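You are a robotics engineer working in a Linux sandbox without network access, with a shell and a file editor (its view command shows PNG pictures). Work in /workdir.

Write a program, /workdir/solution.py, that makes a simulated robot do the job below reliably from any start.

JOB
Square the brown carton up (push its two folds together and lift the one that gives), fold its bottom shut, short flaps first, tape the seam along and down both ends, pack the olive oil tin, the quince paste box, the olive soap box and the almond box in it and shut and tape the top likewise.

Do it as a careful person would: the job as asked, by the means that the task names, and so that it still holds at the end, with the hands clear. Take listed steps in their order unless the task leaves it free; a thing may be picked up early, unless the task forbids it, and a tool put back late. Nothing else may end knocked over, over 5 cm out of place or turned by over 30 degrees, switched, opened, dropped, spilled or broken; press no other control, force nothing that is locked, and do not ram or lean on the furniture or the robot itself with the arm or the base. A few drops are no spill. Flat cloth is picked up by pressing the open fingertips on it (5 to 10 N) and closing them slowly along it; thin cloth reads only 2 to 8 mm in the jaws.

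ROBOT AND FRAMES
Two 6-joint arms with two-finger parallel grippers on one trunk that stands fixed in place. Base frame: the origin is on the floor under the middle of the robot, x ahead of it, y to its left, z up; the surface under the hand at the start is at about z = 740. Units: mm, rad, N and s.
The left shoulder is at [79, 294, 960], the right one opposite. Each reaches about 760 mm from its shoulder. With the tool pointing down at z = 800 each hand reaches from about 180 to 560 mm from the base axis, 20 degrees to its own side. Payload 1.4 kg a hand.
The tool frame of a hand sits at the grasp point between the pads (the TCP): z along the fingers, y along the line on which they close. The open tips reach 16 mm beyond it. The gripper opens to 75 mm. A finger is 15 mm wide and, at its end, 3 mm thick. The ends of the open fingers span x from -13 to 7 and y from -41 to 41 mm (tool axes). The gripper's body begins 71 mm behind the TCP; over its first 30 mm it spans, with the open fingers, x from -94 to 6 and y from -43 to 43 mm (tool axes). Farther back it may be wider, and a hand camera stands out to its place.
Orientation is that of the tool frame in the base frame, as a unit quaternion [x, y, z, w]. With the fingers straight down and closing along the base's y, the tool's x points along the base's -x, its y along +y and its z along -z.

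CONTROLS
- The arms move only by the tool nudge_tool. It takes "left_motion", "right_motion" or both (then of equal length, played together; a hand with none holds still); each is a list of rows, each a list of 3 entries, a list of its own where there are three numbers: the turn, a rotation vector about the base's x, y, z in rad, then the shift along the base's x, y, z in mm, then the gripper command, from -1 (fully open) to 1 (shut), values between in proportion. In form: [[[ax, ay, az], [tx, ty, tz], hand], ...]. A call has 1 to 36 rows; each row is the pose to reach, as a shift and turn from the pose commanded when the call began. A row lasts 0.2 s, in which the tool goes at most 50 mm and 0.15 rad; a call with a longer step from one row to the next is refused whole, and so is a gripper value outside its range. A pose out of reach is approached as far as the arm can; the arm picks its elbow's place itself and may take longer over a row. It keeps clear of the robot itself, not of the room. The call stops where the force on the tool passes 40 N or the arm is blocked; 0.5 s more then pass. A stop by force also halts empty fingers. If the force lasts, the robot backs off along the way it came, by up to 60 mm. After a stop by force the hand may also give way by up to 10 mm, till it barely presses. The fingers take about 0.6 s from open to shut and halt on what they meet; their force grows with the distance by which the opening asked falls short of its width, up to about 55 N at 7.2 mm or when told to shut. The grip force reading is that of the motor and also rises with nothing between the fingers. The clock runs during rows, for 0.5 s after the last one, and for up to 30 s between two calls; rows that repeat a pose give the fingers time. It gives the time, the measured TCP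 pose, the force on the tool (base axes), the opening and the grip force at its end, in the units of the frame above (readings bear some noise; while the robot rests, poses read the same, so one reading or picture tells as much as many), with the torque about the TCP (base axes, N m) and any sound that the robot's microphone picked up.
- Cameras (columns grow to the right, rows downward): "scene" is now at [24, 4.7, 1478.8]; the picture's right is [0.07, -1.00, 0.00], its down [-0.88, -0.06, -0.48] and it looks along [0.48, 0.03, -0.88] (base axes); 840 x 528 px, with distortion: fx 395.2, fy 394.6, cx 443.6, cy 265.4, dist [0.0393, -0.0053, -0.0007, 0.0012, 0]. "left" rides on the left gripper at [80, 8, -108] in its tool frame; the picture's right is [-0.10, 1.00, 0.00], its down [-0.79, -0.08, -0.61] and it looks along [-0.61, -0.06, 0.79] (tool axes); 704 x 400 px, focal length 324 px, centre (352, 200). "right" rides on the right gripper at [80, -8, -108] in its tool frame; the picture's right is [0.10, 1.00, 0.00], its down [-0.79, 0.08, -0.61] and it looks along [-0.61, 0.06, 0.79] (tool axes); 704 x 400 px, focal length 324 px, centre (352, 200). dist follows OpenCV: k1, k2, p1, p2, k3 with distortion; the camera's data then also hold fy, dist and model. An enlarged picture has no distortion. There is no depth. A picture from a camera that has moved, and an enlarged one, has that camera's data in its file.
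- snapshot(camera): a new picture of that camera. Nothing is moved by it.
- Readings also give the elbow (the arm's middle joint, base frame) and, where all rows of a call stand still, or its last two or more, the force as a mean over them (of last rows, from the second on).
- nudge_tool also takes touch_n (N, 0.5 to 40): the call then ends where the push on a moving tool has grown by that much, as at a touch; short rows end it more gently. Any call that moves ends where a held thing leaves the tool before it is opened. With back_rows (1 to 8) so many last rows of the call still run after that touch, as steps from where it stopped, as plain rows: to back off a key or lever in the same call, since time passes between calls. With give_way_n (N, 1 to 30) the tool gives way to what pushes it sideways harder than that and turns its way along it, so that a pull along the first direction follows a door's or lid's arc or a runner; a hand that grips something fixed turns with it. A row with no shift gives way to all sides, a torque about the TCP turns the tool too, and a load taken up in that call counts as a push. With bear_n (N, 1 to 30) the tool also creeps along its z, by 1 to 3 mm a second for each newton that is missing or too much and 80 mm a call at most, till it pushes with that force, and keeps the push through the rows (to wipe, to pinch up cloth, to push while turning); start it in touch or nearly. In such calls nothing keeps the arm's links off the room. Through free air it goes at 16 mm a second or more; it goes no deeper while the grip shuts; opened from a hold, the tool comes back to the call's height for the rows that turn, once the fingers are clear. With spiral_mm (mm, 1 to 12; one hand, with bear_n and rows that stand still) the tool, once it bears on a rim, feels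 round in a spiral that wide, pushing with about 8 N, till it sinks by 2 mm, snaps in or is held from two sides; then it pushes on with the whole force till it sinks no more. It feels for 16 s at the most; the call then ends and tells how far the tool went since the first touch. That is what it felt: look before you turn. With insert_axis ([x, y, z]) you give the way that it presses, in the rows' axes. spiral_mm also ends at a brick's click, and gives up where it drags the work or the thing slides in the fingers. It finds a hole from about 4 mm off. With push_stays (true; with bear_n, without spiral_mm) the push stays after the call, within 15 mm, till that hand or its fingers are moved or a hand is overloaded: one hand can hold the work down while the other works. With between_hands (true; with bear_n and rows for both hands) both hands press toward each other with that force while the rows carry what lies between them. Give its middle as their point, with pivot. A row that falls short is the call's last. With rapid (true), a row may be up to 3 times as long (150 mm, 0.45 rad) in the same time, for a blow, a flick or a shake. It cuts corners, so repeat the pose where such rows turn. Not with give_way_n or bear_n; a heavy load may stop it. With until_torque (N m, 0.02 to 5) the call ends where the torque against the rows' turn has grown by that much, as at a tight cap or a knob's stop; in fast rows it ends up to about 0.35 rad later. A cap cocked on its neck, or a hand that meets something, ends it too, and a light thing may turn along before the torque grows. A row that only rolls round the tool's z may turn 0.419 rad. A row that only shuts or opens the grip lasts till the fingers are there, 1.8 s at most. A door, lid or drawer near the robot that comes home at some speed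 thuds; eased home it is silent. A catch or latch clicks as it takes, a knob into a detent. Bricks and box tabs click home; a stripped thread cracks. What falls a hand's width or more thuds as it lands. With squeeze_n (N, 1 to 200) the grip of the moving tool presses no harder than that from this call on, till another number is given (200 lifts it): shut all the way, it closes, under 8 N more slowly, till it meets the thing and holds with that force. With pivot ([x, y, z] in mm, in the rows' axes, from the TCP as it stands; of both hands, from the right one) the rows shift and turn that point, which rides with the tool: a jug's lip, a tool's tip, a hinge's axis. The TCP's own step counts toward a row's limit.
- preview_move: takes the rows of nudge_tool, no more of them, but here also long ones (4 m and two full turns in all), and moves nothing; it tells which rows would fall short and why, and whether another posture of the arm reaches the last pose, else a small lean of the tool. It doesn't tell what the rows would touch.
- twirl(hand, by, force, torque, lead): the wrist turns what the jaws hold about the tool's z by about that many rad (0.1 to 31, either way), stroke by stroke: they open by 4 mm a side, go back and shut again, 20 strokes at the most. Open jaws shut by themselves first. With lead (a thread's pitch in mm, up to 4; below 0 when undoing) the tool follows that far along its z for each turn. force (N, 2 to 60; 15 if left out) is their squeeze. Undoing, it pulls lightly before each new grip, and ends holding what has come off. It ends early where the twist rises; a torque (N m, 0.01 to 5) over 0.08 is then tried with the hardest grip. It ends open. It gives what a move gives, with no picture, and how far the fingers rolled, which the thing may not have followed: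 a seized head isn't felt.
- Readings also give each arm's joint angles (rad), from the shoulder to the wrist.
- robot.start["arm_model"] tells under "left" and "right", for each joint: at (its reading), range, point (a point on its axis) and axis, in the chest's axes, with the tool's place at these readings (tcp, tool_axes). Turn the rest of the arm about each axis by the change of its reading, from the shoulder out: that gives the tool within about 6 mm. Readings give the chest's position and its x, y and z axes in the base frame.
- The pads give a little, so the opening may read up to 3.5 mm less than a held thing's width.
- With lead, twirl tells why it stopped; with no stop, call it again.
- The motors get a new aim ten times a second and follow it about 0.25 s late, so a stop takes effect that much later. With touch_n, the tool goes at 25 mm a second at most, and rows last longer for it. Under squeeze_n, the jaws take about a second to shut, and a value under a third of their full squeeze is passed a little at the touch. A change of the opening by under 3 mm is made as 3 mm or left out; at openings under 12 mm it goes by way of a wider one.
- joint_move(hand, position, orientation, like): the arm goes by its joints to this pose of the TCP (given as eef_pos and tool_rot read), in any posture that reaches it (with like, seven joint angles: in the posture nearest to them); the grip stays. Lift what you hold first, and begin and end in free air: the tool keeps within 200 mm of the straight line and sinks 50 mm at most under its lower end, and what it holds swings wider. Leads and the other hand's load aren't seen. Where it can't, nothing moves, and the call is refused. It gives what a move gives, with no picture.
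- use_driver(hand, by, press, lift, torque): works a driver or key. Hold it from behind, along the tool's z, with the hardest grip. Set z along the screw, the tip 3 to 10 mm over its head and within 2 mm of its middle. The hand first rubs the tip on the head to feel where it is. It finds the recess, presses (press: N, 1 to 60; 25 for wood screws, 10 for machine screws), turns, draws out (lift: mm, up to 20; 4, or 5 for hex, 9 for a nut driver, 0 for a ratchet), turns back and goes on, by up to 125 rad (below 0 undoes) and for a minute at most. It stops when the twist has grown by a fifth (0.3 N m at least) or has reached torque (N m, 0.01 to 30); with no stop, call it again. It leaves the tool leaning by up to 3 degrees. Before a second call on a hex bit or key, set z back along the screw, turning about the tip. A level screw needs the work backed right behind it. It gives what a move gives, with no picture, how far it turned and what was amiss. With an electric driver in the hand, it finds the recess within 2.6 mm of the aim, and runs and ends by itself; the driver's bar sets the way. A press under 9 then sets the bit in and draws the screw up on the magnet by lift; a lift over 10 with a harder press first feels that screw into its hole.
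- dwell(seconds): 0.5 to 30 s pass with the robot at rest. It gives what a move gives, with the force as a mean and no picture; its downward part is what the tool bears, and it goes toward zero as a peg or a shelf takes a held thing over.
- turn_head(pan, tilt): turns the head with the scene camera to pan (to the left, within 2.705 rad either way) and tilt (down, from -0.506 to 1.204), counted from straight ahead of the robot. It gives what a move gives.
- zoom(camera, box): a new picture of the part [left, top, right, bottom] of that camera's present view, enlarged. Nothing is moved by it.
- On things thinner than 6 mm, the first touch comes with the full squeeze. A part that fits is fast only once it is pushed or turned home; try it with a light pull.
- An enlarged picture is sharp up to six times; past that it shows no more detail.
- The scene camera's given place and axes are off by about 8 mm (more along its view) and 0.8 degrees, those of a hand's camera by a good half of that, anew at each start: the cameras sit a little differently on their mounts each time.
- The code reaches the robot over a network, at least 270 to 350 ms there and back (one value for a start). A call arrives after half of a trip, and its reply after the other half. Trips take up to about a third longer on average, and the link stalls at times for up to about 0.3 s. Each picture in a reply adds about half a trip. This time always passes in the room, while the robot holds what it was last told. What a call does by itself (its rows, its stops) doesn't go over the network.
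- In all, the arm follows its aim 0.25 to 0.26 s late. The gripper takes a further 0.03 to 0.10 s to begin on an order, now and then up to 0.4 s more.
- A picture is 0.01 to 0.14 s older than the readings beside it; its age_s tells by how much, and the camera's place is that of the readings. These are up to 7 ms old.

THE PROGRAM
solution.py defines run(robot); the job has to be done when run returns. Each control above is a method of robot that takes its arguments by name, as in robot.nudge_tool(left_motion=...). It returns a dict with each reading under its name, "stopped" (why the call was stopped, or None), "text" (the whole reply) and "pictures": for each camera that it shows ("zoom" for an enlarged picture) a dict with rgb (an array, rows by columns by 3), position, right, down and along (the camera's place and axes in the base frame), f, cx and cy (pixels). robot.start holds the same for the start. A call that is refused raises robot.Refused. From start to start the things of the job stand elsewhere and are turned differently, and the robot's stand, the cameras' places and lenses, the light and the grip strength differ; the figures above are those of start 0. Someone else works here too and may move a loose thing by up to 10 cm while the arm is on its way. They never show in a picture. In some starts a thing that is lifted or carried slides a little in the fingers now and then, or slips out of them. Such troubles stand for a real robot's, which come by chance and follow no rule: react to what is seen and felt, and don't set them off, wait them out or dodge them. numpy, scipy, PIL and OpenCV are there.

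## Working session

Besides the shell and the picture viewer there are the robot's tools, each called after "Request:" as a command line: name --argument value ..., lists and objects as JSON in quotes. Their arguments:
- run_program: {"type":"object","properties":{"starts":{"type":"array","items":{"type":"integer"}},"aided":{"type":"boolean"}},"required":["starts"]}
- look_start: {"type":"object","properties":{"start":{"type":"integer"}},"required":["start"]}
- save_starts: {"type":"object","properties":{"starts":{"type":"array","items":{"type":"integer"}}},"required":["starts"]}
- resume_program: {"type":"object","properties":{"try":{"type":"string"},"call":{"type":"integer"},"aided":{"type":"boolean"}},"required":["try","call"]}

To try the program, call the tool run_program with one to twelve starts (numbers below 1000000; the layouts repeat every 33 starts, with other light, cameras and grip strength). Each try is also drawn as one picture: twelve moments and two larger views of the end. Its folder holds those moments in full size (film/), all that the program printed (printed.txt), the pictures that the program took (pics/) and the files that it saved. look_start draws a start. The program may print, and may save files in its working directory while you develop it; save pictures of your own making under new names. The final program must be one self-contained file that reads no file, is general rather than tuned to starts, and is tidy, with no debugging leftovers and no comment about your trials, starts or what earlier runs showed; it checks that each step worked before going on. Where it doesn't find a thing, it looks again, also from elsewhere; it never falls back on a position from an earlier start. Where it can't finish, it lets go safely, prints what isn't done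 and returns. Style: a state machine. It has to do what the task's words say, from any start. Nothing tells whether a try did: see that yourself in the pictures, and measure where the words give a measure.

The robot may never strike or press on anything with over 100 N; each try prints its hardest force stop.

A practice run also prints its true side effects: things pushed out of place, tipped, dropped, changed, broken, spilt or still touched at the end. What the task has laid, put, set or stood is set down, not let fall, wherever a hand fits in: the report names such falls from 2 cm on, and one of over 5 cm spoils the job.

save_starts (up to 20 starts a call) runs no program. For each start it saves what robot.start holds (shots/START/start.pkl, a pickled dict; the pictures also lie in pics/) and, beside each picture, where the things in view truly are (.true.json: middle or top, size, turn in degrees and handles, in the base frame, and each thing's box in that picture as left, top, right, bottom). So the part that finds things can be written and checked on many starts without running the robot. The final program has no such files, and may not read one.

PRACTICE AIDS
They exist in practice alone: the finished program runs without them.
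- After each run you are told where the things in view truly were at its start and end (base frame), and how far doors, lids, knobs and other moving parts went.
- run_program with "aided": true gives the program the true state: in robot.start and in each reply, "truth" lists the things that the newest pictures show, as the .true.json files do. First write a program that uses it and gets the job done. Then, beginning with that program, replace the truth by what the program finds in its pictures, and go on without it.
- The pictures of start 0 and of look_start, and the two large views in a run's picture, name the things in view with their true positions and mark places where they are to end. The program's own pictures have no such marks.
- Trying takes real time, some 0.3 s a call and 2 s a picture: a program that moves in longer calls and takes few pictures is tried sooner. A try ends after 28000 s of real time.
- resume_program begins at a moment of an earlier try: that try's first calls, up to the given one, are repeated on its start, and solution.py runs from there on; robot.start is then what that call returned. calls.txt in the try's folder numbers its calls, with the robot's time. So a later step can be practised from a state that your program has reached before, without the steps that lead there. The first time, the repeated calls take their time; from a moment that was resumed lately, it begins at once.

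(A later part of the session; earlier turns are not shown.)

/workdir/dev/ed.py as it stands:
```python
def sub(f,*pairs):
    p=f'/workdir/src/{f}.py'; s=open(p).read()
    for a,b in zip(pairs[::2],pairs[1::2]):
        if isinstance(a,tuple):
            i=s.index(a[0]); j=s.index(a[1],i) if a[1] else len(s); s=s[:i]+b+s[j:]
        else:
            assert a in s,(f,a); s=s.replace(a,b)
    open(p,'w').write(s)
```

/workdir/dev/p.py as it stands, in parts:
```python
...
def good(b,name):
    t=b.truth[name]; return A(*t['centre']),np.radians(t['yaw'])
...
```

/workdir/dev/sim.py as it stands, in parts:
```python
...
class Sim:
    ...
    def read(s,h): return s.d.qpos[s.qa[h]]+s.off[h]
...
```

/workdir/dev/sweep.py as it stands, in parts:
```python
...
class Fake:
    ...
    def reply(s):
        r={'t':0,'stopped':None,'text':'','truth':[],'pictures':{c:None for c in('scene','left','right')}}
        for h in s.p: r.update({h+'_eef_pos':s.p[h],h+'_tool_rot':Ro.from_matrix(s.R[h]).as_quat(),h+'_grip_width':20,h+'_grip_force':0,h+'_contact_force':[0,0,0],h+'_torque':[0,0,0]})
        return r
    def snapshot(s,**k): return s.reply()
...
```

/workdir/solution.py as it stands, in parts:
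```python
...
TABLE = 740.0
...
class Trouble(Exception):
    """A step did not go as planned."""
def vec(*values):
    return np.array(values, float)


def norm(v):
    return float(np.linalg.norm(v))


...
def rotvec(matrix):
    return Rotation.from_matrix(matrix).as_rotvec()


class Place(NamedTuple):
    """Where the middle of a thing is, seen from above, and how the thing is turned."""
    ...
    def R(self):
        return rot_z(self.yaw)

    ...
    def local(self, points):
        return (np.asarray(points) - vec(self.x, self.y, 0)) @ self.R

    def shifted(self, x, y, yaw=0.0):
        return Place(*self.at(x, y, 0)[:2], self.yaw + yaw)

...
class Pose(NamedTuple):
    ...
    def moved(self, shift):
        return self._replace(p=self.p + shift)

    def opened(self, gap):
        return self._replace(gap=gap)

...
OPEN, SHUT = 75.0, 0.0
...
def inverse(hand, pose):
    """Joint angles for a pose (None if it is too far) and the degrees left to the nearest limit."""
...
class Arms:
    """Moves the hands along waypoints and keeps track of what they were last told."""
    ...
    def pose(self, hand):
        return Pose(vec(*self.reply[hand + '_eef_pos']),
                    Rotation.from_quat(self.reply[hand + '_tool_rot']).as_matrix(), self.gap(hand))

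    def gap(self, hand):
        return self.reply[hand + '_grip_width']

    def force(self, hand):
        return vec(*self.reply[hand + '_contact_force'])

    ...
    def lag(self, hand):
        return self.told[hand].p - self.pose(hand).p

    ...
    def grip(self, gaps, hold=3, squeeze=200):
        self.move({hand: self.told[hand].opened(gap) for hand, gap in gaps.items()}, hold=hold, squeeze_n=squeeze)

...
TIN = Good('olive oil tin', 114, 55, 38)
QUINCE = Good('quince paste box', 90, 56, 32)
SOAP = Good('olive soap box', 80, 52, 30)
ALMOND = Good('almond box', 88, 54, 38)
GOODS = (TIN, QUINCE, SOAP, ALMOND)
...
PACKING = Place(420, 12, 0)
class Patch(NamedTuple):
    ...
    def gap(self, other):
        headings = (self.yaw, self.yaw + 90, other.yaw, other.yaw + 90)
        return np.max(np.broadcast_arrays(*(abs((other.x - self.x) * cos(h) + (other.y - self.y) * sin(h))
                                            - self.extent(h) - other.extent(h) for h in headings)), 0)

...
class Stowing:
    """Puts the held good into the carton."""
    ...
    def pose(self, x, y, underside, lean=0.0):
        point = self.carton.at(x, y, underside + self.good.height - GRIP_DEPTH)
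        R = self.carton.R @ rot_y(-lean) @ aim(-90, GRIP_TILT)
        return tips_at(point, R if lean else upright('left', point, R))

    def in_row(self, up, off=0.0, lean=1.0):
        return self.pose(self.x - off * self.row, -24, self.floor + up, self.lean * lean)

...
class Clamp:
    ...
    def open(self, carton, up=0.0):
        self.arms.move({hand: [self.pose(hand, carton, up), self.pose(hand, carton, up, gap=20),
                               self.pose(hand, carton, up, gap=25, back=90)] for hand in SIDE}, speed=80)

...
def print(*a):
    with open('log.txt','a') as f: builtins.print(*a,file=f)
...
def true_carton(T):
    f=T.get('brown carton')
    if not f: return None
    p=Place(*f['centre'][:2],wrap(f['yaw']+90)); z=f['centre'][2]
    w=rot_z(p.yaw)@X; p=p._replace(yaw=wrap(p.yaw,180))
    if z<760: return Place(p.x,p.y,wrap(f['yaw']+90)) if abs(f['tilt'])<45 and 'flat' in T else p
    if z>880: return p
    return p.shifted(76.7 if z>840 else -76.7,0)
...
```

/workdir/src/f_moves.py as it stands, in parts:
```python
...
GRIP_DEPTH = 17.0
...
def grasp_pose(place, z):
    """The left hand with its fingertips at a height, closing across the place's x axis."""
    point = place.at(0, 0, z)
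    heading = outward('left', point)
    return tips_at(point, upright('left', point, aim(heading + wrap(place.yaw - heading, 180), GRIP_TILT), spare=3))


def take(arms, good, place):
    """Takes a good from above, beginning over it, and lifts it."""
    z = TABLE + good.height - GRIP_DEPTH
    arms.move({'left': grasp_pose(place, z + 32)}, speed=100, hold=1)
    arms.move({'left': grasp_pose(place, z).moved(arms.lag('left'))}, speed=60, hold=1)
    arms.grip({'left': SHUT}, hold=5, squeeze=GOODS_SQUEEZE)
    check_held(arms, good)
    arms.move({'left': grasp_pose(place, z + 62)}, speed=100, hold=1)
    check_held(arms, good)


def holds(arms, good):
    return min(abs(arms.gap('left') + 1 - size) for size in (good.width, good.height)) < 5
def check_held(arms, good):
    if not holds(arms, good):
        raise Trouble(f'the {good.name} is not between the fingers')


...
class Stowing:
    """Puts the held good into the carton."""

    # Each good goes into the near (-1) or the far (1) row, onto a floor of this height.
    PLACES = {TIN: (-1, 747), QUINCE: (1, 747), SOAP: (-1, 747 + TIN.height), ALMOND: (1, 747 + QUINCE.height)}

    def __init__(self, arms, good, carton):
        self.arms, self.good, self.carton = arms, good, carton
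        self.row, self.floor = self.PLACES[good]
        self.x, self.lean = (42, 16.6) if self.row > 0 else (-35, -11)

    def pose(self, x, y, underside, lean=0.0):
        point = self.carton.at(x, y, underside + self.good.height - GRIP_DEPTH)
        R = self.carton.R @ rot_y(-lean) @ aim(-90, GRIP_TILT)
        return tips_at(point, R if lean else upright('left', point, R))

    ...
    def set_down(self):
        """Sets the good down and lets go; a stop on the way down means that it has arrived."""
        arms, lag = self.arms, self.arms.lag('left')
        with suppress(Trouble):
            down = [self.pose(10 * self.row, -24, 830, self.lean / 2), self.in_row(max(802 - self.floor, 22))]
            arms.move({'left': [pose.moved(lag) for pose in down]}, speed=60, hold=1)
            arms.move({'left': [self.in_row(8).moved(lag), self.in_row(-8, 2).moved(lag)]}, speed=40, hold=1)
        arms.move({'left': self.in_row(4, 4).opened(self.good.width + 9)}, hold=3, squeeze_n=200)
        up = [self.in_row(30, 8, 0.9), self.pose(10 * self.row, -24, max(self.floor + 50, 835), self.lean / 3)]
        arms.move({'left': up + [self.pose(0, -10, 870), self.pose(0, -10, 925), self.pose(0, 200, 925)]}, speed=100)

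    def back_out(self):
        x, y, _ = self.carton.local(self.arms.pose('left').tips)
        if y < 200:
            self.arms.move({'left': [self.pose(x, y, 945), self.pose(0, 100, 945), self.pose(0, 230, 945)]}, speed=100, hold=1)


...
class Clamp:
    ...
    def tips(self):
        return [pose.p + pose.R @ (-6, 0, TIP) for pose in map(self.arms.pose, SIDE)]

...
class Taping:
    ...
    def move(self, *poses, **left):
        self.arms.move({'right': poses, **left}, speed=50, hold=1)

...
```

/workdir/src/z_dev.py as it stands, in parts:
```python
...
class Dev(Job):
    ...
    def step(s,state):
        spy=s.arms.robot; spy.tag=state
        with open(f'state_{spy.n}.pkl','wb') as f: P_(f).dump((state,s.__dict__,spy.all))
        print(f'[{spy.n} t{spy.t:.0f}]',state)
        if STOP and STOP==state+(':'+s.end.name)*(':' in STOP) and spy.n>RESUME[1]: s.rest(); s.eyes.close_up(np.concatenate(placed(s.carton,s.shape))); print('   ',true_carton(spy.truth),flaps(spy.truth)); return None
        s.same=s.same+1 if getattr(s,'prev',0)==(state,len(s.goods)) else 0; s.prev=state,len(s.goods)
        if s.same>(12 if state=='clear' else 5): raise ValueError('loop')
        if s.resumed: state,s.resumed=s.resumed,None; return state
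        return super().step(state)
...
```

View /workdir/m.png

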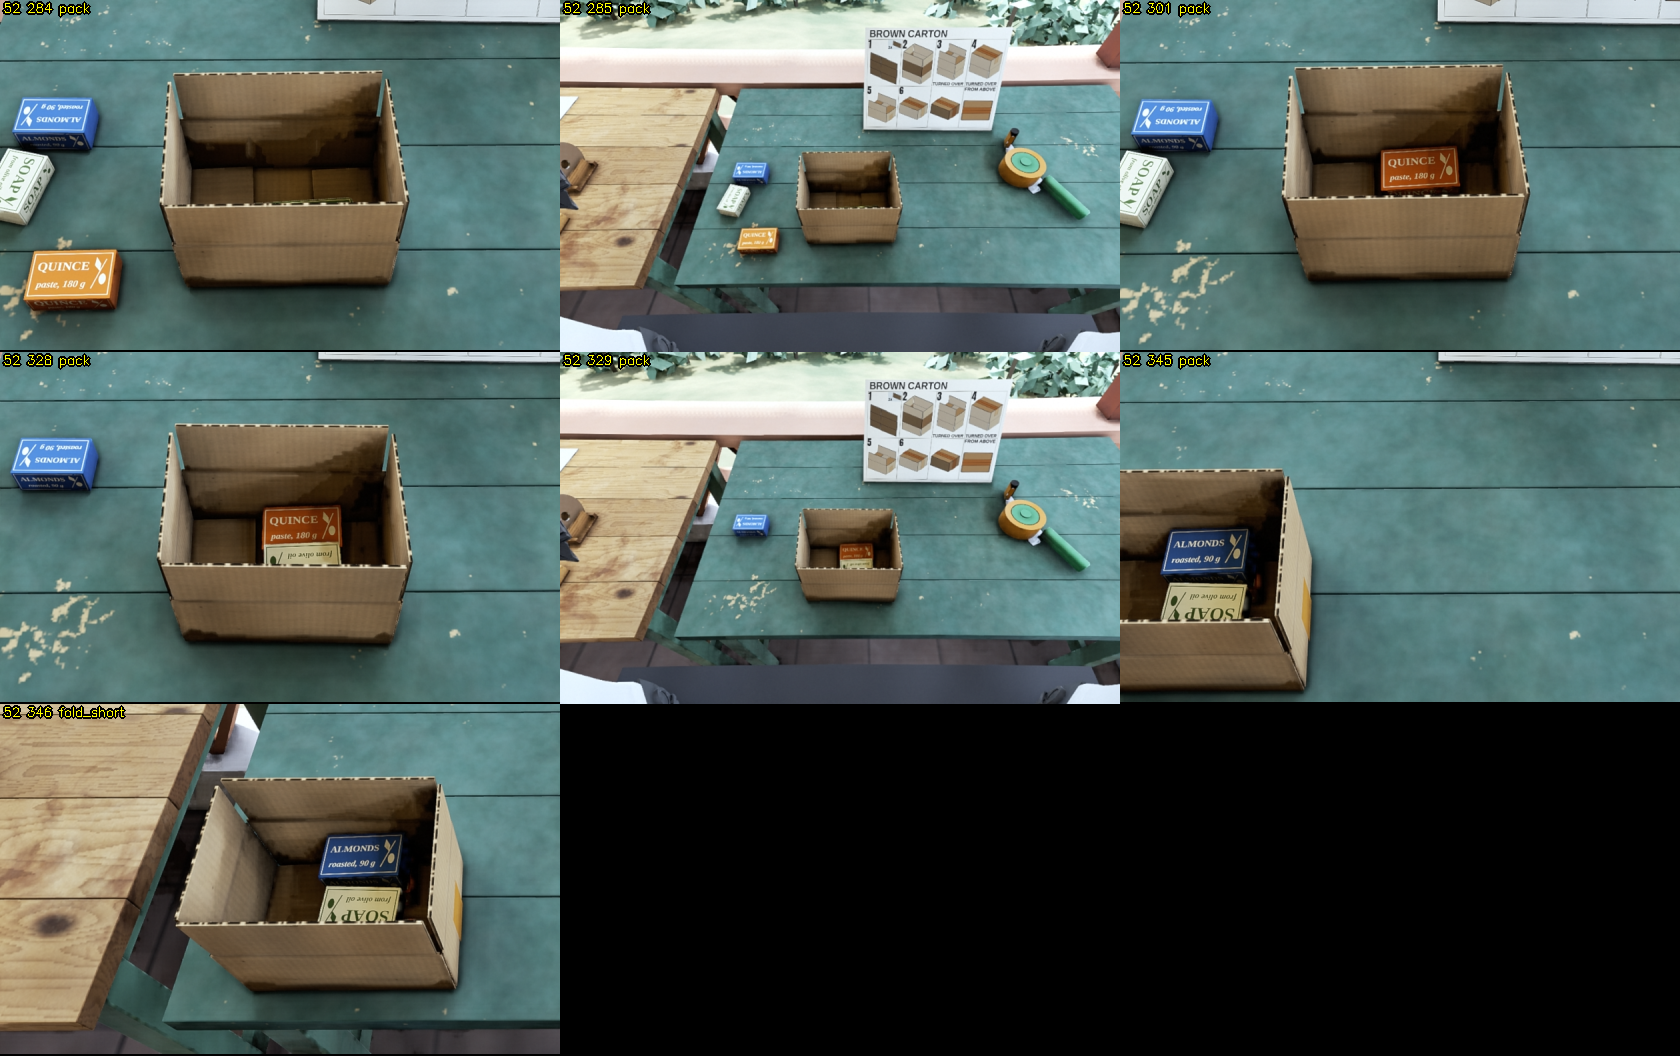

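```bash
cd /workdir; cat > dev/strace.py <<'E'
_am=Arms.move
def _m(s,paths,*a,**k):
    try: _am(s,paths,*a,**k)
    finally:
      if s.robot.tag in DT and 'left' in paths:
        j=s.robot.job; p=s.pose('left'); c=j.carton
        print('  D',s.robot.n,c.local(p.tips).round(),'lag',(s.lag('left')@c.R).round(),round(np.degrees(norm(rotvec(s.told['left'].R@p.R.T)))),'F',(s.force('left')@c.R).round(),'T',(vec(*s.reply['left_torque'])@p.R*100).round(),'gap',s.gap('left'),s.reply['left_grip_force'])
        if SNAP:
            s.robot.snapshot(camera=SNAP); T=s.robot.truth; tc=true_carton(T) or c
            print('       ',vec(*tc).round(),*[f"{g.name.split()[-2]} {tc.local(T[g.name]['centre']).round()} y{T[g.name]['yaw']:.0f} t{T[g.name]['tilt']}" for g in GOODS if g.name in T and abs(tc.local(T[g.name]['centre'])[1])<150])
Arms.move=_m
DT=('stow',); SNAP='left'
E
FIX=0 ./dv pack 130_start52 336; cat dev/strace.py >> solution.py
```

```text
(no output)
```

Request:
resume_program --try "130_start52" --call 336 --aided true

```text
start 52: the program ran to its end; ended at 872 s after 16 calls; force stops 0; side effects: parcel soap was dropped, not set down; olive soap box was let fall 14 cm into its place; picture: runs/135_start52/film.png
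truly, at the start (base frame, mm): brown carton middle [442.0, -222.0, 742.0], turned -10.0 degrees; olive oil tin middle [370.0, 86.0, 759.0], turned 179.0 degrees; brown carton inside top [434.0, -266.0, 818.0], turned -10.0 degrees; quince paste box middle [456.0, 183.0, 756.0], turned 2.0 degrees; olive soap box middle [496.0, 20.0, 755.0], turned 129.0 degrees; almond box middle [610.0, 126.0, 759.0], turned 71.0 degrees; brown carton left wall middle [408.0, -216.0, 748.0], turned to 2.0 degrees (shut 90.0, open 0.0); brown carton left top flap middle [422.0, -132.0, 748.0], turned to 0.0 degrees (shut 90.0, open 0.0); brown carton left bottom flap middle [393.0, -299.0, 748.0], turned to 0.0 degrees (shut 90.0, open 0.0); brown carton front top flap middle [458.0, -134.0, 742.0], turned to 0.0 degrees (shut 90.0, open 0.0); brown carton front bottom flap middle [427.0, -309.0, 742.0], turned to 0.0 degrees (shut 90.0, open 0.0); brown carton back wall middle [590.0, -248.0, 751.0], turned to 178.0 degrees (shut 90.0, open 0.0); brown carton back top flap middle [605.0, -160.0, 751.0], turned to 0.0 degrees (shut 90.0, open 0.0); brown carton back bottom flap middle [574.0, -335.0, 751.0], turned to 0.0 degrees (shut 90.0, open 0.0); spindle block middle [400.0, 788.0, 755.0], turned -90.0 degrees
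truly, at the end (base frame, mm): brown carton middle [434.0, 230.0, 792.0], turned -90.0 degrees; olive oil tin middle [311.0, 216.0, 766.0], turned 88.0 degrees; quince paste box middle [400.0, 208.0, 762.0], turned -89.0 degrees; olive soap box middle [335.0, 212.0, 800.0], turned 86.0 degrees; almond box middle [403.0, 210.0, 797.0], turned -91.0 degrees; brown carton left top flap middle [358.0, 339.0, 877.0], turned to 0.4 degrees (shut 90.0, open 0.0); brown carton left wall middle [358.0, 339.0, 792.0], turned to 87.4 degrees (shut 90.0, open 0.0); brown carton back top flap middle [280.0, 225.0, 881.0], turned to -0.7 degrees (shut 90.0, open 0.0); brown carton front top flap middle [435.0, 230.0, 881.0], turned to -0.2 degrees (shut 90.0, open 0.0); brown carton left bottom flap middle [359.0, 301.0, 745.0], turned to 89.7 degrees (shut 90.0, open 0.0); brown carton back wall middle [281.0, 225.0, 792.0], turned to 92.6 degrees (shut 90.0, open 0.0); brown carton back bottom flap middle [319.0, 224.0, 742.0], turned to 90.0 degrees (shut 90.0, open 0.0); green tape gun middle [541.0, -503.0, 769.0], turned 26.0 degrees; brown carton front bottom flap middle [396.0, 230.0, 742.0], turned to 90.1 degrees (shut 90.0, open 0.0); spindle block middle [400.0, 788.0, 755.0], turned -90.0 degrees; brown carton right top flap middle [357.0, 116.0, 877.0], turned to -0.0 degrees (shut 90.0, open 0.0)
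truly, parts that move: brown carton left wall turns from 90 (shut) to 0 (open) degrees: 2 at the start, 2 to 135 on the way, 87.4 at the end; brown carton left top flap turns from 90 (shut) to 0 (open) degrees: 0 at the start, 0 to 0.5 on the way, 0.4 at the end; brown carton left bottom flap turns from 90 (shut) to 0 (open) degrees: 0 at the start, -2.4 to 164.2 on the way, 89.7 at the end; brown carton front top flap turns from 90 (shut) to 0 (open) degrees: 0 at the start, -8.5 to 5.3 on the way, -0.2 at the end; brown carton front bottom flap turns from 90 (shut) to 0 (open) degrees: 0 at the start, -4.1 to 90.5 on the way, 90.1 at the end; brown carton back wall turns from 90 (shut) to 0 (open) degrees: 178 at the start, 45 to 178 on the way, 92.6 at the end; brown carton back top flap turns from 90 (shut) to 0 (open) degrees: 0 at the start, -1.6 to 7.3 on the way, -0.7 at the end; brown carton back bottom flap turns from 90 (shut) to 0 (open) degrees: 0 at the start, -4.5 to 90.4 on the way, 90 at the end
```

```bash
cd /workdir; ./tl 135 30; ./sh 135 3 560 336-352
```

```text
== 135_start52
[336 t0] survey
[336 t0] stow
 D 337 [22 291 946] lag [-2 -2 5] 1 F [3 1 -0] T [-6 1 -3] gap 53.7 16.1
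 [412 19 -1] oil [-42 -18 766] y92 t0 paste [45 -22 762] y-90 t3 soap [-23 -23 800] y92 t0
 D 339 [-0 -10 955] lag [0 -0 1] 0 F [3 -3 2] T [5 1 1] gap 53.7 16.7
 [412 19 -1] oil [-42 -18 766] y92 t0 paste [45 -22 762] y-90 t3 soap [-23 -23 800] y92 t0 almond [4 -3 953] y-89 t2
 D 341 [1 -13 868] lag [-1 -2 -2] 0 F [3 -3 0] T [1 0 1] gap 53.7 16.1
 [412 19 -1] oil [-42 -18 766] y92 t0 paste [45 -22 762] y-90 t3 soap [-23 -23 800] y92 t0 almond [7 -7 869] y-89 t7
 D 343 [37 -26 819] lag [4 0 2] 1 F [-1 1 -1] T [-5 -3 -4] gap 53.0 15.9
 [412 19 -1] oil [-44 -18 766] y90 t0 paste [45 -21 762] y-91 t3 soap [-4 -22 794] y88 t44 almond [41 -19 818] y-91 t11
 D 345 [39 -28 804] lag [0 2 -14] 1 F [-1 1 4] T [-3 -4 -1] gap 53.0 16.2
 [412 19 -1] oil [-47 -18 766] y89 t0 paste [45 -22 762] y-91 t2 soap [-7 -23 793] y88 t54 almond [43 -22 803] y-91 t13
 D 347 [39 -28 805] lag [-1 4 -1] 1 F [1 -1 -1] T [16 7 1] gap 59.2 0.0
 [413 19 -1] oil [-48 -18 766] y89 t0 paste [45 -21 762] y-91 t3 soap [-9 -23 795] y88 t61 almond [43 -20 799] y-92 t5
 D 349 [7 196 929] lag [-7 4 17] 1 F [5 -2 -6] T [-40 1 2] gap 59.8 0.0
 [358 231 0] oil [-45 -15 766] y89 t0 paste [43 -23 762] y-89 t3 soap [-14 -20 800] y86 t10 almond [47 -20 801] y-90 t7
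[350 t865] pack
 Place(x=np.float64(357.3), y=np.float64(230.0), yaw=0.0) bbf=90 btf=-1 bw=93 fbf=90 ftf=-0 lbf=90 ltf=0 lw=87 rtf=-0
[352 t871] None
Traceback (most recent call last):
 File "solution.py", line 2234, in run
 try: job.run()
 ~~~~~~~^^
 File "solution.py", line 1722, in run
 state = self.step(state)
 File "solution.py", line 2176, in step
 if STOP and STOP==state+(':'+s.end.name)*(':' in STOP) and spy.n>RESUME[1]: s.rest(); s.eyes.close_up(np.concatenate(placed(s.carton,s.shape))); print(' ',true_cart
 ~~~~~^~~~~~~~~~~~~~~~~~~~~~~~~~~~~~~
TypeError: unsupported operand type(s) for +: 'NoneType' and 'str'
```

View /workdir/m.png

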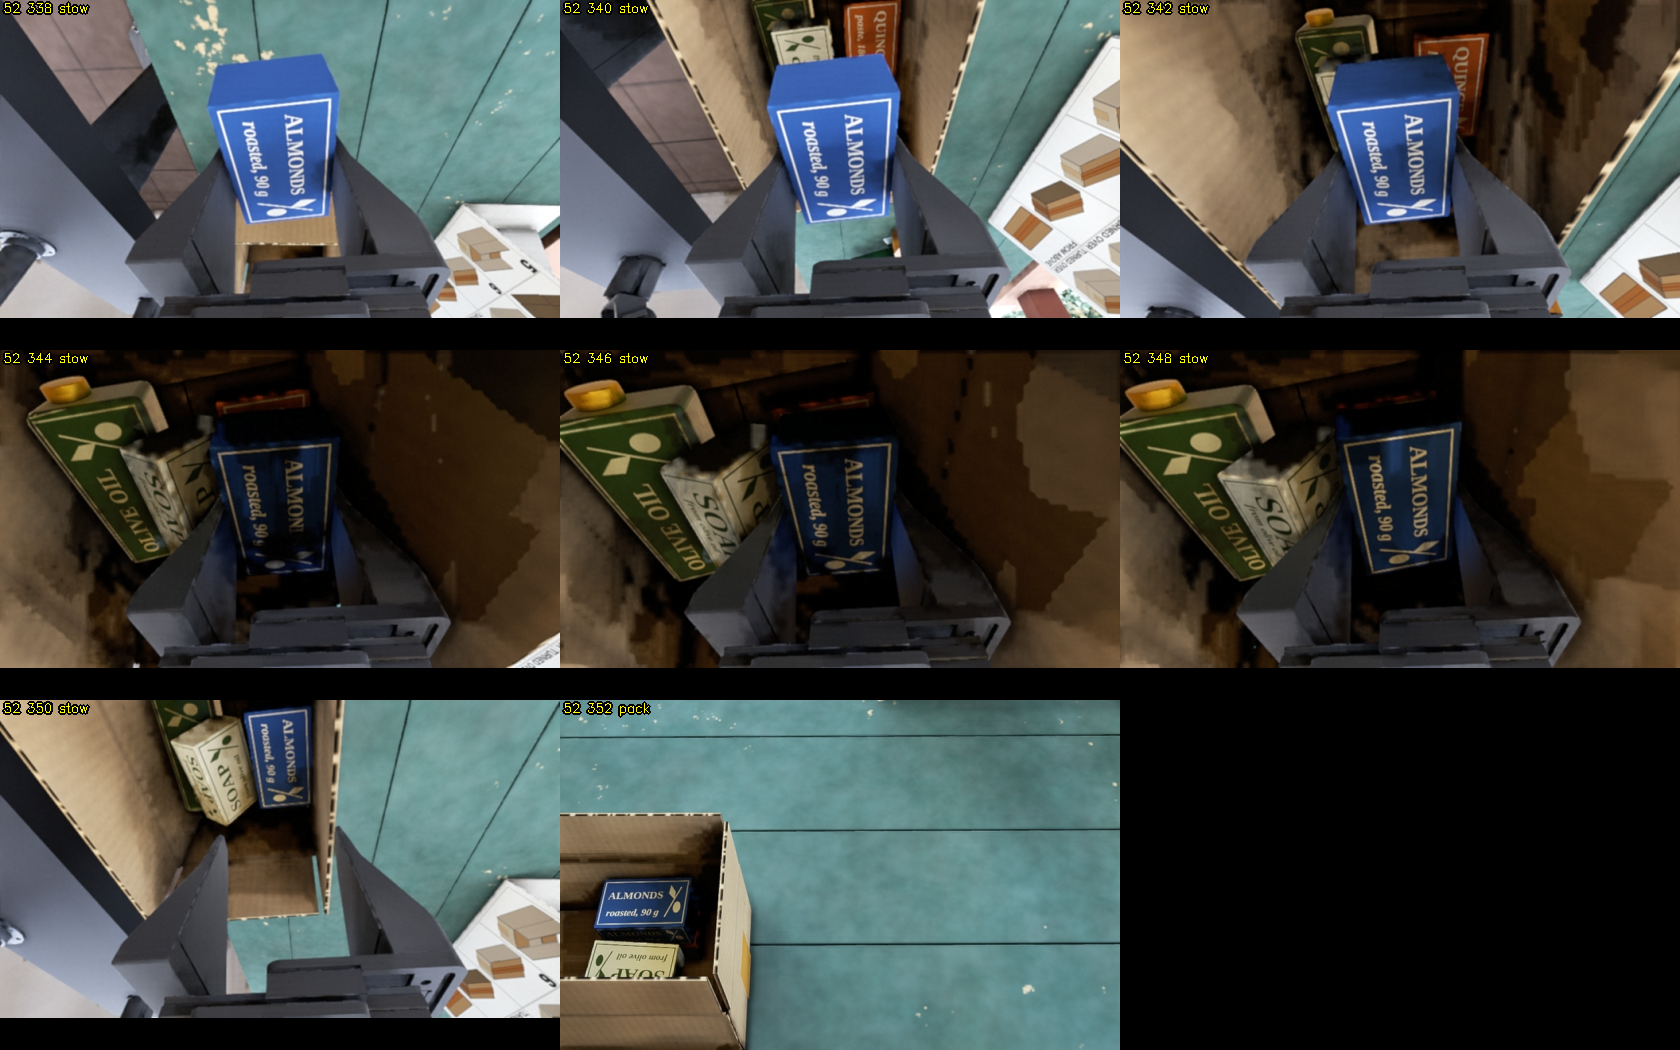

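```bash
cd /workdir; sed -i "s/print('   ',true_carton(spy.truth),flaps(spy.truth)); return None/print('   ',true_carton(spy.truth) and vec(*true_carton(spy.truth)),flaps(spy.truth)); return 'done'/" src/z_dev.py; FIX=0 ./dv pack 130_start52 319; cat dev/strace.py >> solution.py; cat > dev/t_lean.py <<'E'
import sys; sys.path.insert(0,'/workdir/dev')
src=''.join(open(f'/workdir/src/{n}.py').read() for n in 'a_base b_pic c_find d_eyes e_plan f_moves g_job'.split()); exec(src)
for car in (PACKING,Place(420,12,10),Place(420,12,20),Place(400,30,0),Place(420,12,-6),Place(434,-2,-6)):
    for lean in (-11,-14,-17,-20):
        o=[]
        for g in (TIN,SOAP):
            s=Stowing(None,g,car); s.lean=lean; p=s.in_row(0); q,m=inverse('left',p); o.append((round(m), q is not None and np.round(q).astype(int).tolist()))
        print(car,lean,o)
E
python3 dev/t_lean.py; ./lg 130_start59 16
```

```text
Place(x=420, y=12, yaw=0) -11 [(23, [43, 61, 57, 65, 77, -47]), (18, [43, 59, 54, 70, 77, -47])]
Place(x=420, y=12, yaw=0) -14 [(18, [42, 65, 51, 70, 75, -48]), (12, [42, 63, 47, 76, 75, -48])]
Place(x=420, y=12, yaw=0) -17 [(12, [41, 69, 43, 76, 74, -49]), (6, [41, 67, 39, 82, 74, -49])]
Place(x=420, y=12, yaw=0) -20 [(4, [41, 74, 33, 84, 72, -50]), (-2, [41, 74, 26, 90, 72, -50])]
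Place(x=420, y=12, yaw=10) -11 [(24, [42, 62, 56, 64, 77, -37]), (19, [42, 60, 52, 69, 77, -37])]
Place(x=420, y=12, yaw=10) -14 [(20, [41, 65, 50, 68, 75, -38]), (14, [41, 63, 47, 74, 75, -38])]
Place(x=420, y=12, yaw=10) -17 [(15, [40, 69, 44, 73, 72, -39]), (9, [40, 67, 39, 79, 72, -39])]
Place(x=420, y=12, yaw=10) -20 [(9, [40, 73, 35, 79, 70, -41]), (2, [40, 73, 29, 86, 70, -41])]
Place(x=420, y=12, yaw=20) -11 [(26, [41, 62, 55, 62, 77, -28]), (21, [41, 60, 51, 67, 77, -28])]
Place(x=420, y=12, yaw=20) -14 [(22, [40, 65, 50, 66, 74, -29]), (17, [40, 63, 47, 71, 74, -29])]
Place(x=420, y=12, yaw=20) -17 [(18, [39, 68, 45, 70, 72, -30]), (13, [39, 66, 41, 75, 72, -30])]
Place(x=420, y=12, yaw=20) -20 [(14, [39, 71, 39, 74, 69, -31]), (8, [39, 70, 34, 80, 69, -31])]
Place(x=400, y=30, yaw=0) -11 [(30, [43, 54, 71, 58, 77, -47]), (25, [43, 51, 69, 63, 77, -47])]
Place(x=400, y=30, yaw=0) -14 [(25, [42, 57, 66, 63, 75, -48]), (20, [42, 54, 64, 68, 75, -48])]
Place(x=400, y=30, yaw=0) -17 [(21, [41, 60, 61, 67, 74, -49]), (16, [41, 57, 59, 72, 74, -49])]
Place(x=400, y=30, yaw=0) -20 [(16, [41, 63, 55, 72, 72, -50]), (11, [41, 61, 53, 77, 72, -50])]
Place(x=420, y=12, yaw=-6) -11 [(22, [43, 60, 58, 66, 78, -53]), (17, [43, 58, 55, 71, 78, -53])]
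Place(x=420, y=12, yaw=-6) -14 [(17, [42, 64, 52, 71, 76, -54]), (12, [42, 62, 48, 77, 76, -54])]
Place(x=420, y=12, yaw=-6) -17 [(10, [42, 69, 44, 78, 74, -54]), (5, [42, 67, 40, 83, 74, -54])]
Place(x=420, y=12, yaw=-6) -20 [(3, [41, 75, 33, 85, 73, -55]), (-4, [41, 75, 26, 92, 73, -55])]
Place(x=434, y=-2, yaw=-6) -11 [(16, [43, 67, 45, 72, 78, -53]), (10, [43, 66, 41, 78, 78, -53])]
Place(x=434, y=-2, yaw=-6) -14 [(8, [43, 73, 34, 80, 76, -53]), (1, [43, 73, 28, 87, 76, -53])]
Place(x=434, y=-2, yaw=-6) -17 [(-3, False), (-7, False)]
Place(x=434, y=-2, yaw=-6) -20 [(-14, False), (-18, False)]
== 130_start59
[240] pack | [419 11 -3] g0.82 t91 ltf=1
[250] stow
[257] pack | [419 6 -3] g0.81 t91 ltf=1
[267] stow
[274] pack | [423 6 -5] g0.86 t91 ltf=1 | shift almond box drag [634 336 164] [552 343 166]
[285] pack | [423 6 -5] g0.86 t91 ltf=1
[295] stow
[302] pack | [422 5 -4] g0.80 t89 ltf=1
[304] fold_short | [422 5 -4] g0.80 t89 ltf=1
[313] fold_short | [462 -73 3] g0.78 t89 rtf=-1
[319] fold_long | [462 -73 3] g0.83 t89 | >> 327 stopped in row 17 (left hand): the force on the tool passed its limit at 40 N  |!! fold_long: stopped in row 17 (left hand): the force on the t
[332] fold_long | [462 -66 10] g0.82 t89 | >> 339 stopped in row 15 (left hand): the force on the tool passed its limit at 45 N  |!! fold_long: stopped in row 15 (left hand): the force on the t
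[344 7] fold_long | [461 -62 15] g0.80 t89 | >> 351 stopped in row 15 (left hand): the force on the tool passed its limit at 46 N  |!! fold_long: stopped in row 15 (left hand): the force on the t
[356] fold_long | [454 -59 20] g0.79 t89 | >> 363 stopped in row 16 (left hand): the force on the tool passed its limit at 42 N  |!! fold_long: stopped in row 16 (left hand): the force on the t
[368] fold_long | [447 -61 25] g0.78 t89 | >> 375 stopped in row 15 (left hand): the force on the tool passed its limit at 41 N  |!! fold_long: stopped in row 15 (left hand): the force on the t
[380] fold_long | [442 -64 29] g0.77  | >> 387 stopped in row 16 (left hand): the force on the tool passed its limit at 41 N  |!! fold_long: stopped in row 16 (left hand): the force on the t |!! ValueError: troubles
```

Request:
resume_program --try "130_start52" --call 319 --aided true

```text
start 52: the program ran to its end; ended at 828 s after 16 calls; force stops 0; side effects: none; picture: runs/136_start52/film.png
truly, at the start (base frame, mm): brown carton middle [442.0, -222.0, 742.0], turned -10.0 degrees; olive oil tin middle [370.0, 86.0, 759.0], turned 179.0 degrees; brown carton inside top [434.0, -266.0, 818.0], turned -10.0 degrees; quince paste box middle [456.0, 183.0, 756.0], turned 2.0 degrees; olive soap box middle [496.0, 20.0, 755.0], turned 129.0 degrees; almond box middle [610.0, 126.0, 759.0], turned 71.0 degrees; brown carton left wall middle [408.0, -216.0, 748.0], turned to 2.0 degrees (shut 90.0, open 0.0); brown carton left top flap middle [422.0, -132.0, 748.0], turned to 0.0 degrees (shut 90.0, open 0.0); brown carton left bottom flap middle [393.0, -299.0, 748.0], turned to 0.0 degrees (shut 90.0, open 0.0); brown carton front top flap middle [458.0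, -134.0, 742.0], turned to 0.0 degrees (shut 90.0, open 0.0); brown carton front bottom flap middle [427.0, -309.0, 742.0], turned to 0.0 degrees (shut 90.0, open 0.0); brown carton back wall middle [590.0, -248.0, 751.0], turned to 178.0 degrees (shut 90.0, open 0.0); brown carton back top flap middle [605.0, -160.0, 751.0], turned to 0.0 degrees (shut 90.0, open 0.0); brown carton back bottom flap middle [574.0, -335.0, 751.0], turned to 0.0 degrees (shut 90.0, open 0.0); spindle block middle [400.0, 788.0, 755.0], turned -90.0 degrees
truly, at the end (base frame, mm): brown carton middle [489.0, 18.0, 792.0], turned -91.0 degrees; quince paste box middle [457.0, -3.0, 762.0], turned -90.0 degrees; olive soap box middle [387.0, -3.0, 800.0], turned 92.0 degrees; almond box middle [560.0, 304.0, 759.0], turned 89.0 degrees; green tape gun middle [541.0, -503.0, 769.0], turned 26.0 degrees; spindle block middle [400.0, 788.0, 755.0], turned -90.0 degrees; brown carton left top flap middle [413.0, 127.0, 877.0], turned to 0.5 degrees (shut 90.0, open 0.0); steel press disc middle [560.0, 796.0, 806.0], turned 0.0 degrees; brown carton left wall middle [413.0, 128.0, 792.0], turned to 87.4 degrees (shut 90.0, open 0.0)
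truly, parts that move: brown carton left wall turns from 90 (shut) to 0 (open) degrees: 2 at the start, 2 to 135 on the way, 87.4 at the end; brown carton left top flap turns from 90 (shut) to 0 (open) degrees: 0 at the start, 0 to 0.5 on the way, 0.5 at the end; brown carton left bottom flap turns from 90 (shut) to 0 (open) degrees: 0 at the start, -2.4 to 164.2 on the way, 89.9 at the end; brown carton front top flap turns from 90 (shut) to 0 (open) degrees: 0 at the start, -3 to 5.3 on the way, -1.4 at the end; brown carton front bottom flap turns from 90 (shut) to 0 (open) degrees: 0 at the start, -4.1 to 90.5 on the way, 90.2 at the end; brown carton back wall turns from 90 (shut) to 0 (open) degrees: 178 at the start, 45 to 178 on the way, 92.6 at the end; brown carton back top flap turns from 90 (shut) to 0 (open) degrees: 0 at the start, -1.6 to 7.3 on the way, -1.5 at the end; brown carton back bottom flap turns from 90 (shut) to 0 (open) degrees: 0 at the start, -4.5 to 90.4 on the way, 90.2 at the end
```

```bash
cd /workdir; ./tl 136 30; ./sh 130_start59 3 560 240-242 257-259 274-276 302-304
```

```text
== 136_start52
[319 t0] survey
[319 t0] stow
 D 320 [20 322 934] lag [0 -2 9] 1 F [1 1 -2] T [-6 2 -2] gap 51.7 16.1
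 [412 19 -1] oil [-42 -18 766] y92 t0 paste [45 -22 762] y-90 t3
 D 322 [-1 -8 948] lag [1 -2 0] 1 F [-5 4 -3] T [2 -3 3] gap 51.7 16.7
 [412 19 -1] oil [-42 -18 766] y92 t0 paste [45 -22 762] y-90 t3 soap [3 -5 949] y91 t3
 D 324 [1 -13 861] lag [-1 -2 -3] 0 F [3 -4 0] T [2 2 -2] gap 51.7 16.1
 [412 19 -1] oil [-42 -18 766] y92 t0 paste [45 -22 762] y-90 t3 soap [5 -8 859] y91 t2
 D 326 [-32 -26 818] lag [-4 -0 -2] 1 F [-3 3 -2] T [-1 1 -2] gap 51.7 15.9
 [412 19 -1] oil [-42 -18 766] y92 t0 paste [45 -22 762] y-90 t3 soap [-24 -22 822] y92 t12
 D 328 [-31 -28 798] lag [-3 1 -12] 1 F [4 -3 5] T [-1 5 -2] gap 51.7 16.3
 [412 19 -1] oil [-42 -18 766] y92 t0 paste [45 -22 762] y-90 t3 soap [-23 -23 802] y92 t12
 D 330 [-32 -23 803] lag [1 -1 -1] 0 F [-3 3 -1] T [-4 3 3] gap 60.9 0.0
 [412 19 -1] oil [-42 -18 766] y92 t0 paste [45 -22 762] y-90 t3 soap [-25 -23 800] y92 t0
 D 332 [0 198 935] lag [-0 2 3] 0 F [2 -2 -1] T [-5 -2 -3] gap 60.9 0.0
 [412 19 -1] oil [-42 -18 766] y92 t0 paste [45 -22 762] y-90 t3 soap [-25 -23 800] y92 t0
[333 t821] pack
 [412.3 19.3 -1 ] ltf=0 lw=87
Done.
```

View /workdir/m.png

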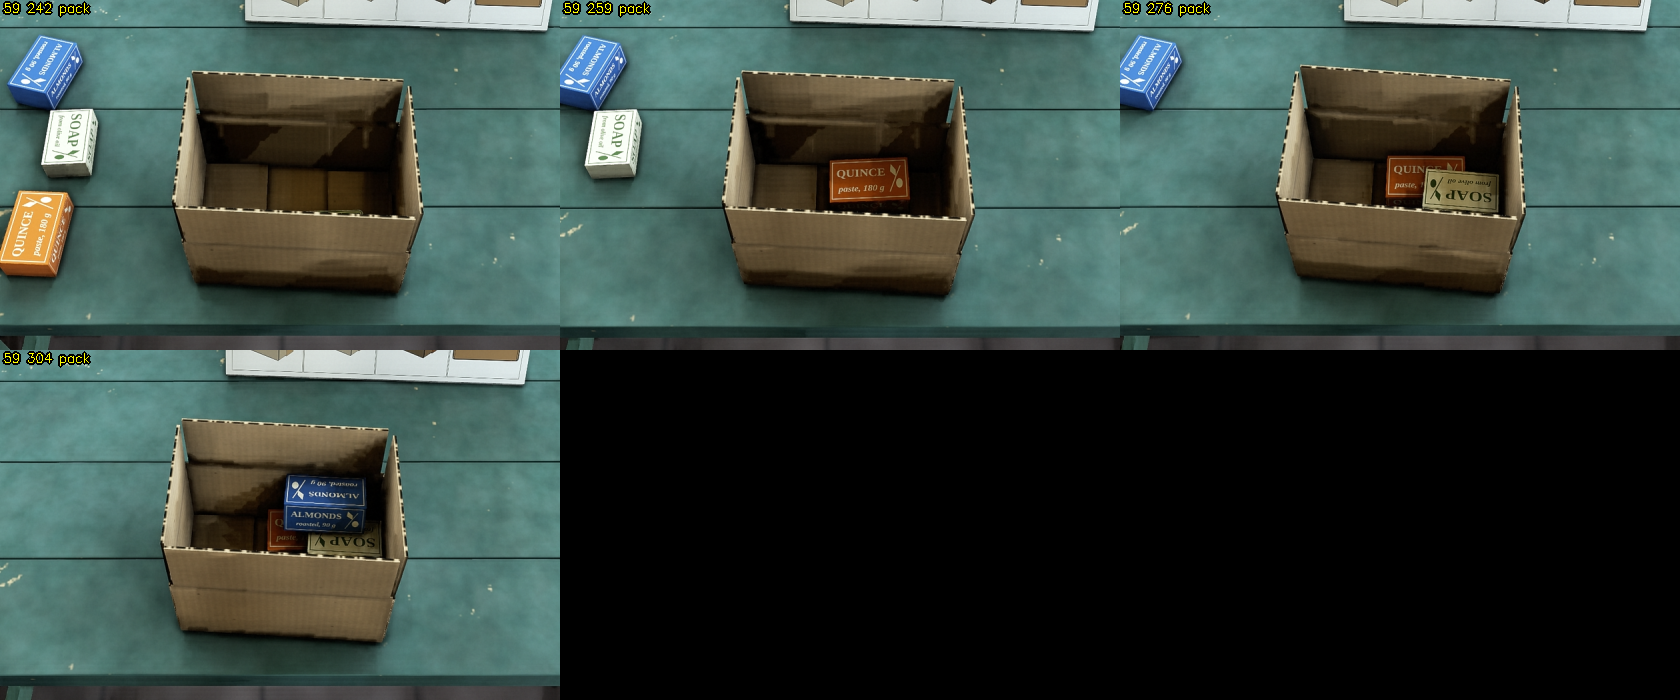

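```bash
cd /workdir/dev; python3 - <<'E'
from ed import sub
sub('f_moves',
('def take(arms, good, place):',"    arms.grip({'left': SHUT}, hold=5"),
'''def take(arms, good, place):
    """Takes a good from above, beginning over it, and lifts it. Where a fingertip lands on it, the hand tries aside."""
    z = TABLE + good.height - GRIP_DEPTH
    for spot in (place.shifted(0, aside) for aside in (0, 9, -9)):
        arms.move({'left': grasp_pose(spot, z + 32)}, speed=100, hold=1)
        arms.move({'left': grasp_pose(spot, z).moved(arms.lag('left'))}, speed=60, hold=1)
        if arms.pose('left').tips[2] < z + 9:
            break
    else:
        raise Trouble(f'the fingers do not get past the {good.name}')
''',
"    arms.move({'left': grasp_pose(place, z + 62)}, speed=100, hold=1)\n    check_held(arms, good)\n\n\ndef holds","    arms.move({'left': grasp_pose(spot, z + 62)}, speed=100, hold=1)\n    check_held(arms, good)\n\n\ndef holds",
('    # Each good goes into','    def pose(self, x, y, underside'),
'''    # The row of each good (-1 near, 1 far), the height of its floor, and the height at which it clears the other row.
    PLACES = {TIN: (-1, 747, 802), QUINCE: (1, 747, 802),
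              SOAP: (-1, 747 + TIN.height, 807), ALMOND: (1, 747 + QUINCE.height, 830)}

    def __init__(self, arms, good, carton):
        self.arms, self.good, self.carton = arms, good, carton
        self.row, self.floor, self.clear = self.PLACES[good]
        self.x, self.lean = (42, 16.6) if self.row > 0 else (-37, -12)

''',
"down = [self.pose(10 * self.row, -24, 830, self.lean / 2), self.in_row(max(802 - self.floor, 22))]",
"down = [self.pose(10 * self.row, -24, 835, self.lean / 2), self.in_row(self.clear - self.floor), self.in_row(22)]",
("        up = [self.in_row(30, 8, 0.9)","    def back_out"),
'''        arms.move({'left': [self.in_row(30, 8, 0.9), self.pose(10 * self.row, -24, 835, self.lean / 3)]}, speed=100)
        if self.good is SOAP:
            self.push_to_wall()
        arms.move({'left': [self.pose(0, -10, 870), self.pose(0, -10, 925), self.pose(0, 200, 925)]}, speed=100)

    def push_to_wall(self):
        """Makes room for the other row."""
        beside = [self.pose(20, -26, self.floor + up).opened(SHUT) for up in (45, 40, 4)]
        self.arms.move({'left': beside}, speed=60, hold=1)
        self.arms.move({'left': self.pose(-20, -26, self.floor + 4, -8).moved(self.arms.lag('left'))}, speed=40, hold=1)
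        self.arms.move({'left': self.pose(0, -24, self.floor + 15)}, speed=100)

''')
E
cd ..; grep -n "self.good is\|is SOAP" src/*.py; sed -i 's/self.good is SOAP/self.good == SOAP/' src/f_moves.py; FIX=0 ./dv fold_short 130_start59 267; cat dev/strace.py >> solution.py
```

```text
src/f_moves.py:128:        if self.good is SOAP:
```

Request:
resume_program --try "130_start59" --call 267 --aided true

```text
start 59: the program ran to its end; ended at 817 s after 62 calls; force stops 0; side effects: olive soap box was let fall 2 cm into its place; picture: runs/137_start59/film.png
truly, at the start (base frame, mm): brown carton middle [418.0, -66.0, 742.0], turned -89.0 degrees; olive oil tin middle [529.0, 148.0, 759.0], turned 23.0 degrees; brown carton inside top [374.0, -67.0, 818.0], turned -89.0 degrees; quince paste box middle [401.0, 300.0, 756.0], turned -3.0 degrees; olive soap box middle [661.0, 112.0, 755.0], turned 169.0 degrees; almond box middle [633.0, 335.0, 759.0], turned 164.0 degrees; brown carton left bottom flap middle [333.0, -33.0, 748.0], turned to 0.0 degrees (shut 90.0, open 0.0); brown carton front bottom flap middle [330.0, -68.0, 742.0], turned to 0.0 degrees (shut 90.0, open 0.0); brown carton left wall middle [417.0, -31.0, 748.0], turned to 2.0 degrees (shut 90.0, open 0.0); brown carton back bottom flap middle [333.0, -218.0, 751.0], turned to 0.0 degrees (shut 90.0, open 0.0); brown carton back wall middle [422.0, -216.0, 751.0], turned to 178.0 degrees (shut 90.0, open 0.0); brown carton left top flap middle [502.0, -28.0, 748.0], turned to 0.0 degrees (shut 90.0, open 0.0); brown carton front top flap middle [507.0, -63.0, 742.0], turned to 0.0 degrees (shut 90.0, open 0.0); brown carton back top flap middle [511.0, -213.0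, 751.0], turned to 0.0 degrees (shut 90.0, open 0.0)
truly, at the end (base frame, mm): brown carton middle [495.0, 2.0, 795.0], turned -91.0 degrees; olive oil tin middle [372.0, -17.0, 767.0], turned -92.0 degrees; quince paste box middle [458.0, -24.0, 765.0], turned -88.0 degrees; olive soap box middle [409.0, -53.0, 796.0], turned 89.0 degrees; almond box middle [464.0, -39.0, 800.0], turned 89.0 degrees; brown carton left top flap middle [420.0, 112.0, 879.0], turned to 1.1 degrees (shut 90.0, open 0.0); green tape gun middle [615.0, -500.0, 769.0], turned 25.0 degrees
truly, parts that move: brown carton left bottom flap turns from 90 (shut) to 0 (open) degrees: 0 at the start, -1.5 to 160.7 on the way, 89.7 at the end; brown carton front bottom flap turns from 90 (shut) to 0 (open) degrees: 0 at the start, 0 to 90.4 on the way, 89 at the end; brown carton left wall turns from 90 (shut) to 0 (open) degrees: 2 at the start, 2 to 135 on the way, 87.4 at the end; brown carton back bottom flap turns from 90 (shut) to 0 (open) degrees: 0 at the start, 0 to 90.4 on the way, 90 at the end; brown carton back wall turns from 90 (shut) to 0 (open) degrees: 178 at the start, 45 to 178 on the way, 92.6 at the end; brown carton left top flap turns from 90 (shut) to 0 (open) degrees: 0 at the start, 0 to 1.4 on the way, 1.1 at the end; brown carton front top flap turns from 90 (shut) to 0 (open) degrees: 0 at the start, -1 to 10.6 on the way, 0.4 at the end; brown carton back top flap turns from 90 (shut) to 0 (open) degrees: 0 at the start, -1.5 to 2.6 on the way, -1.3 at the end
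```

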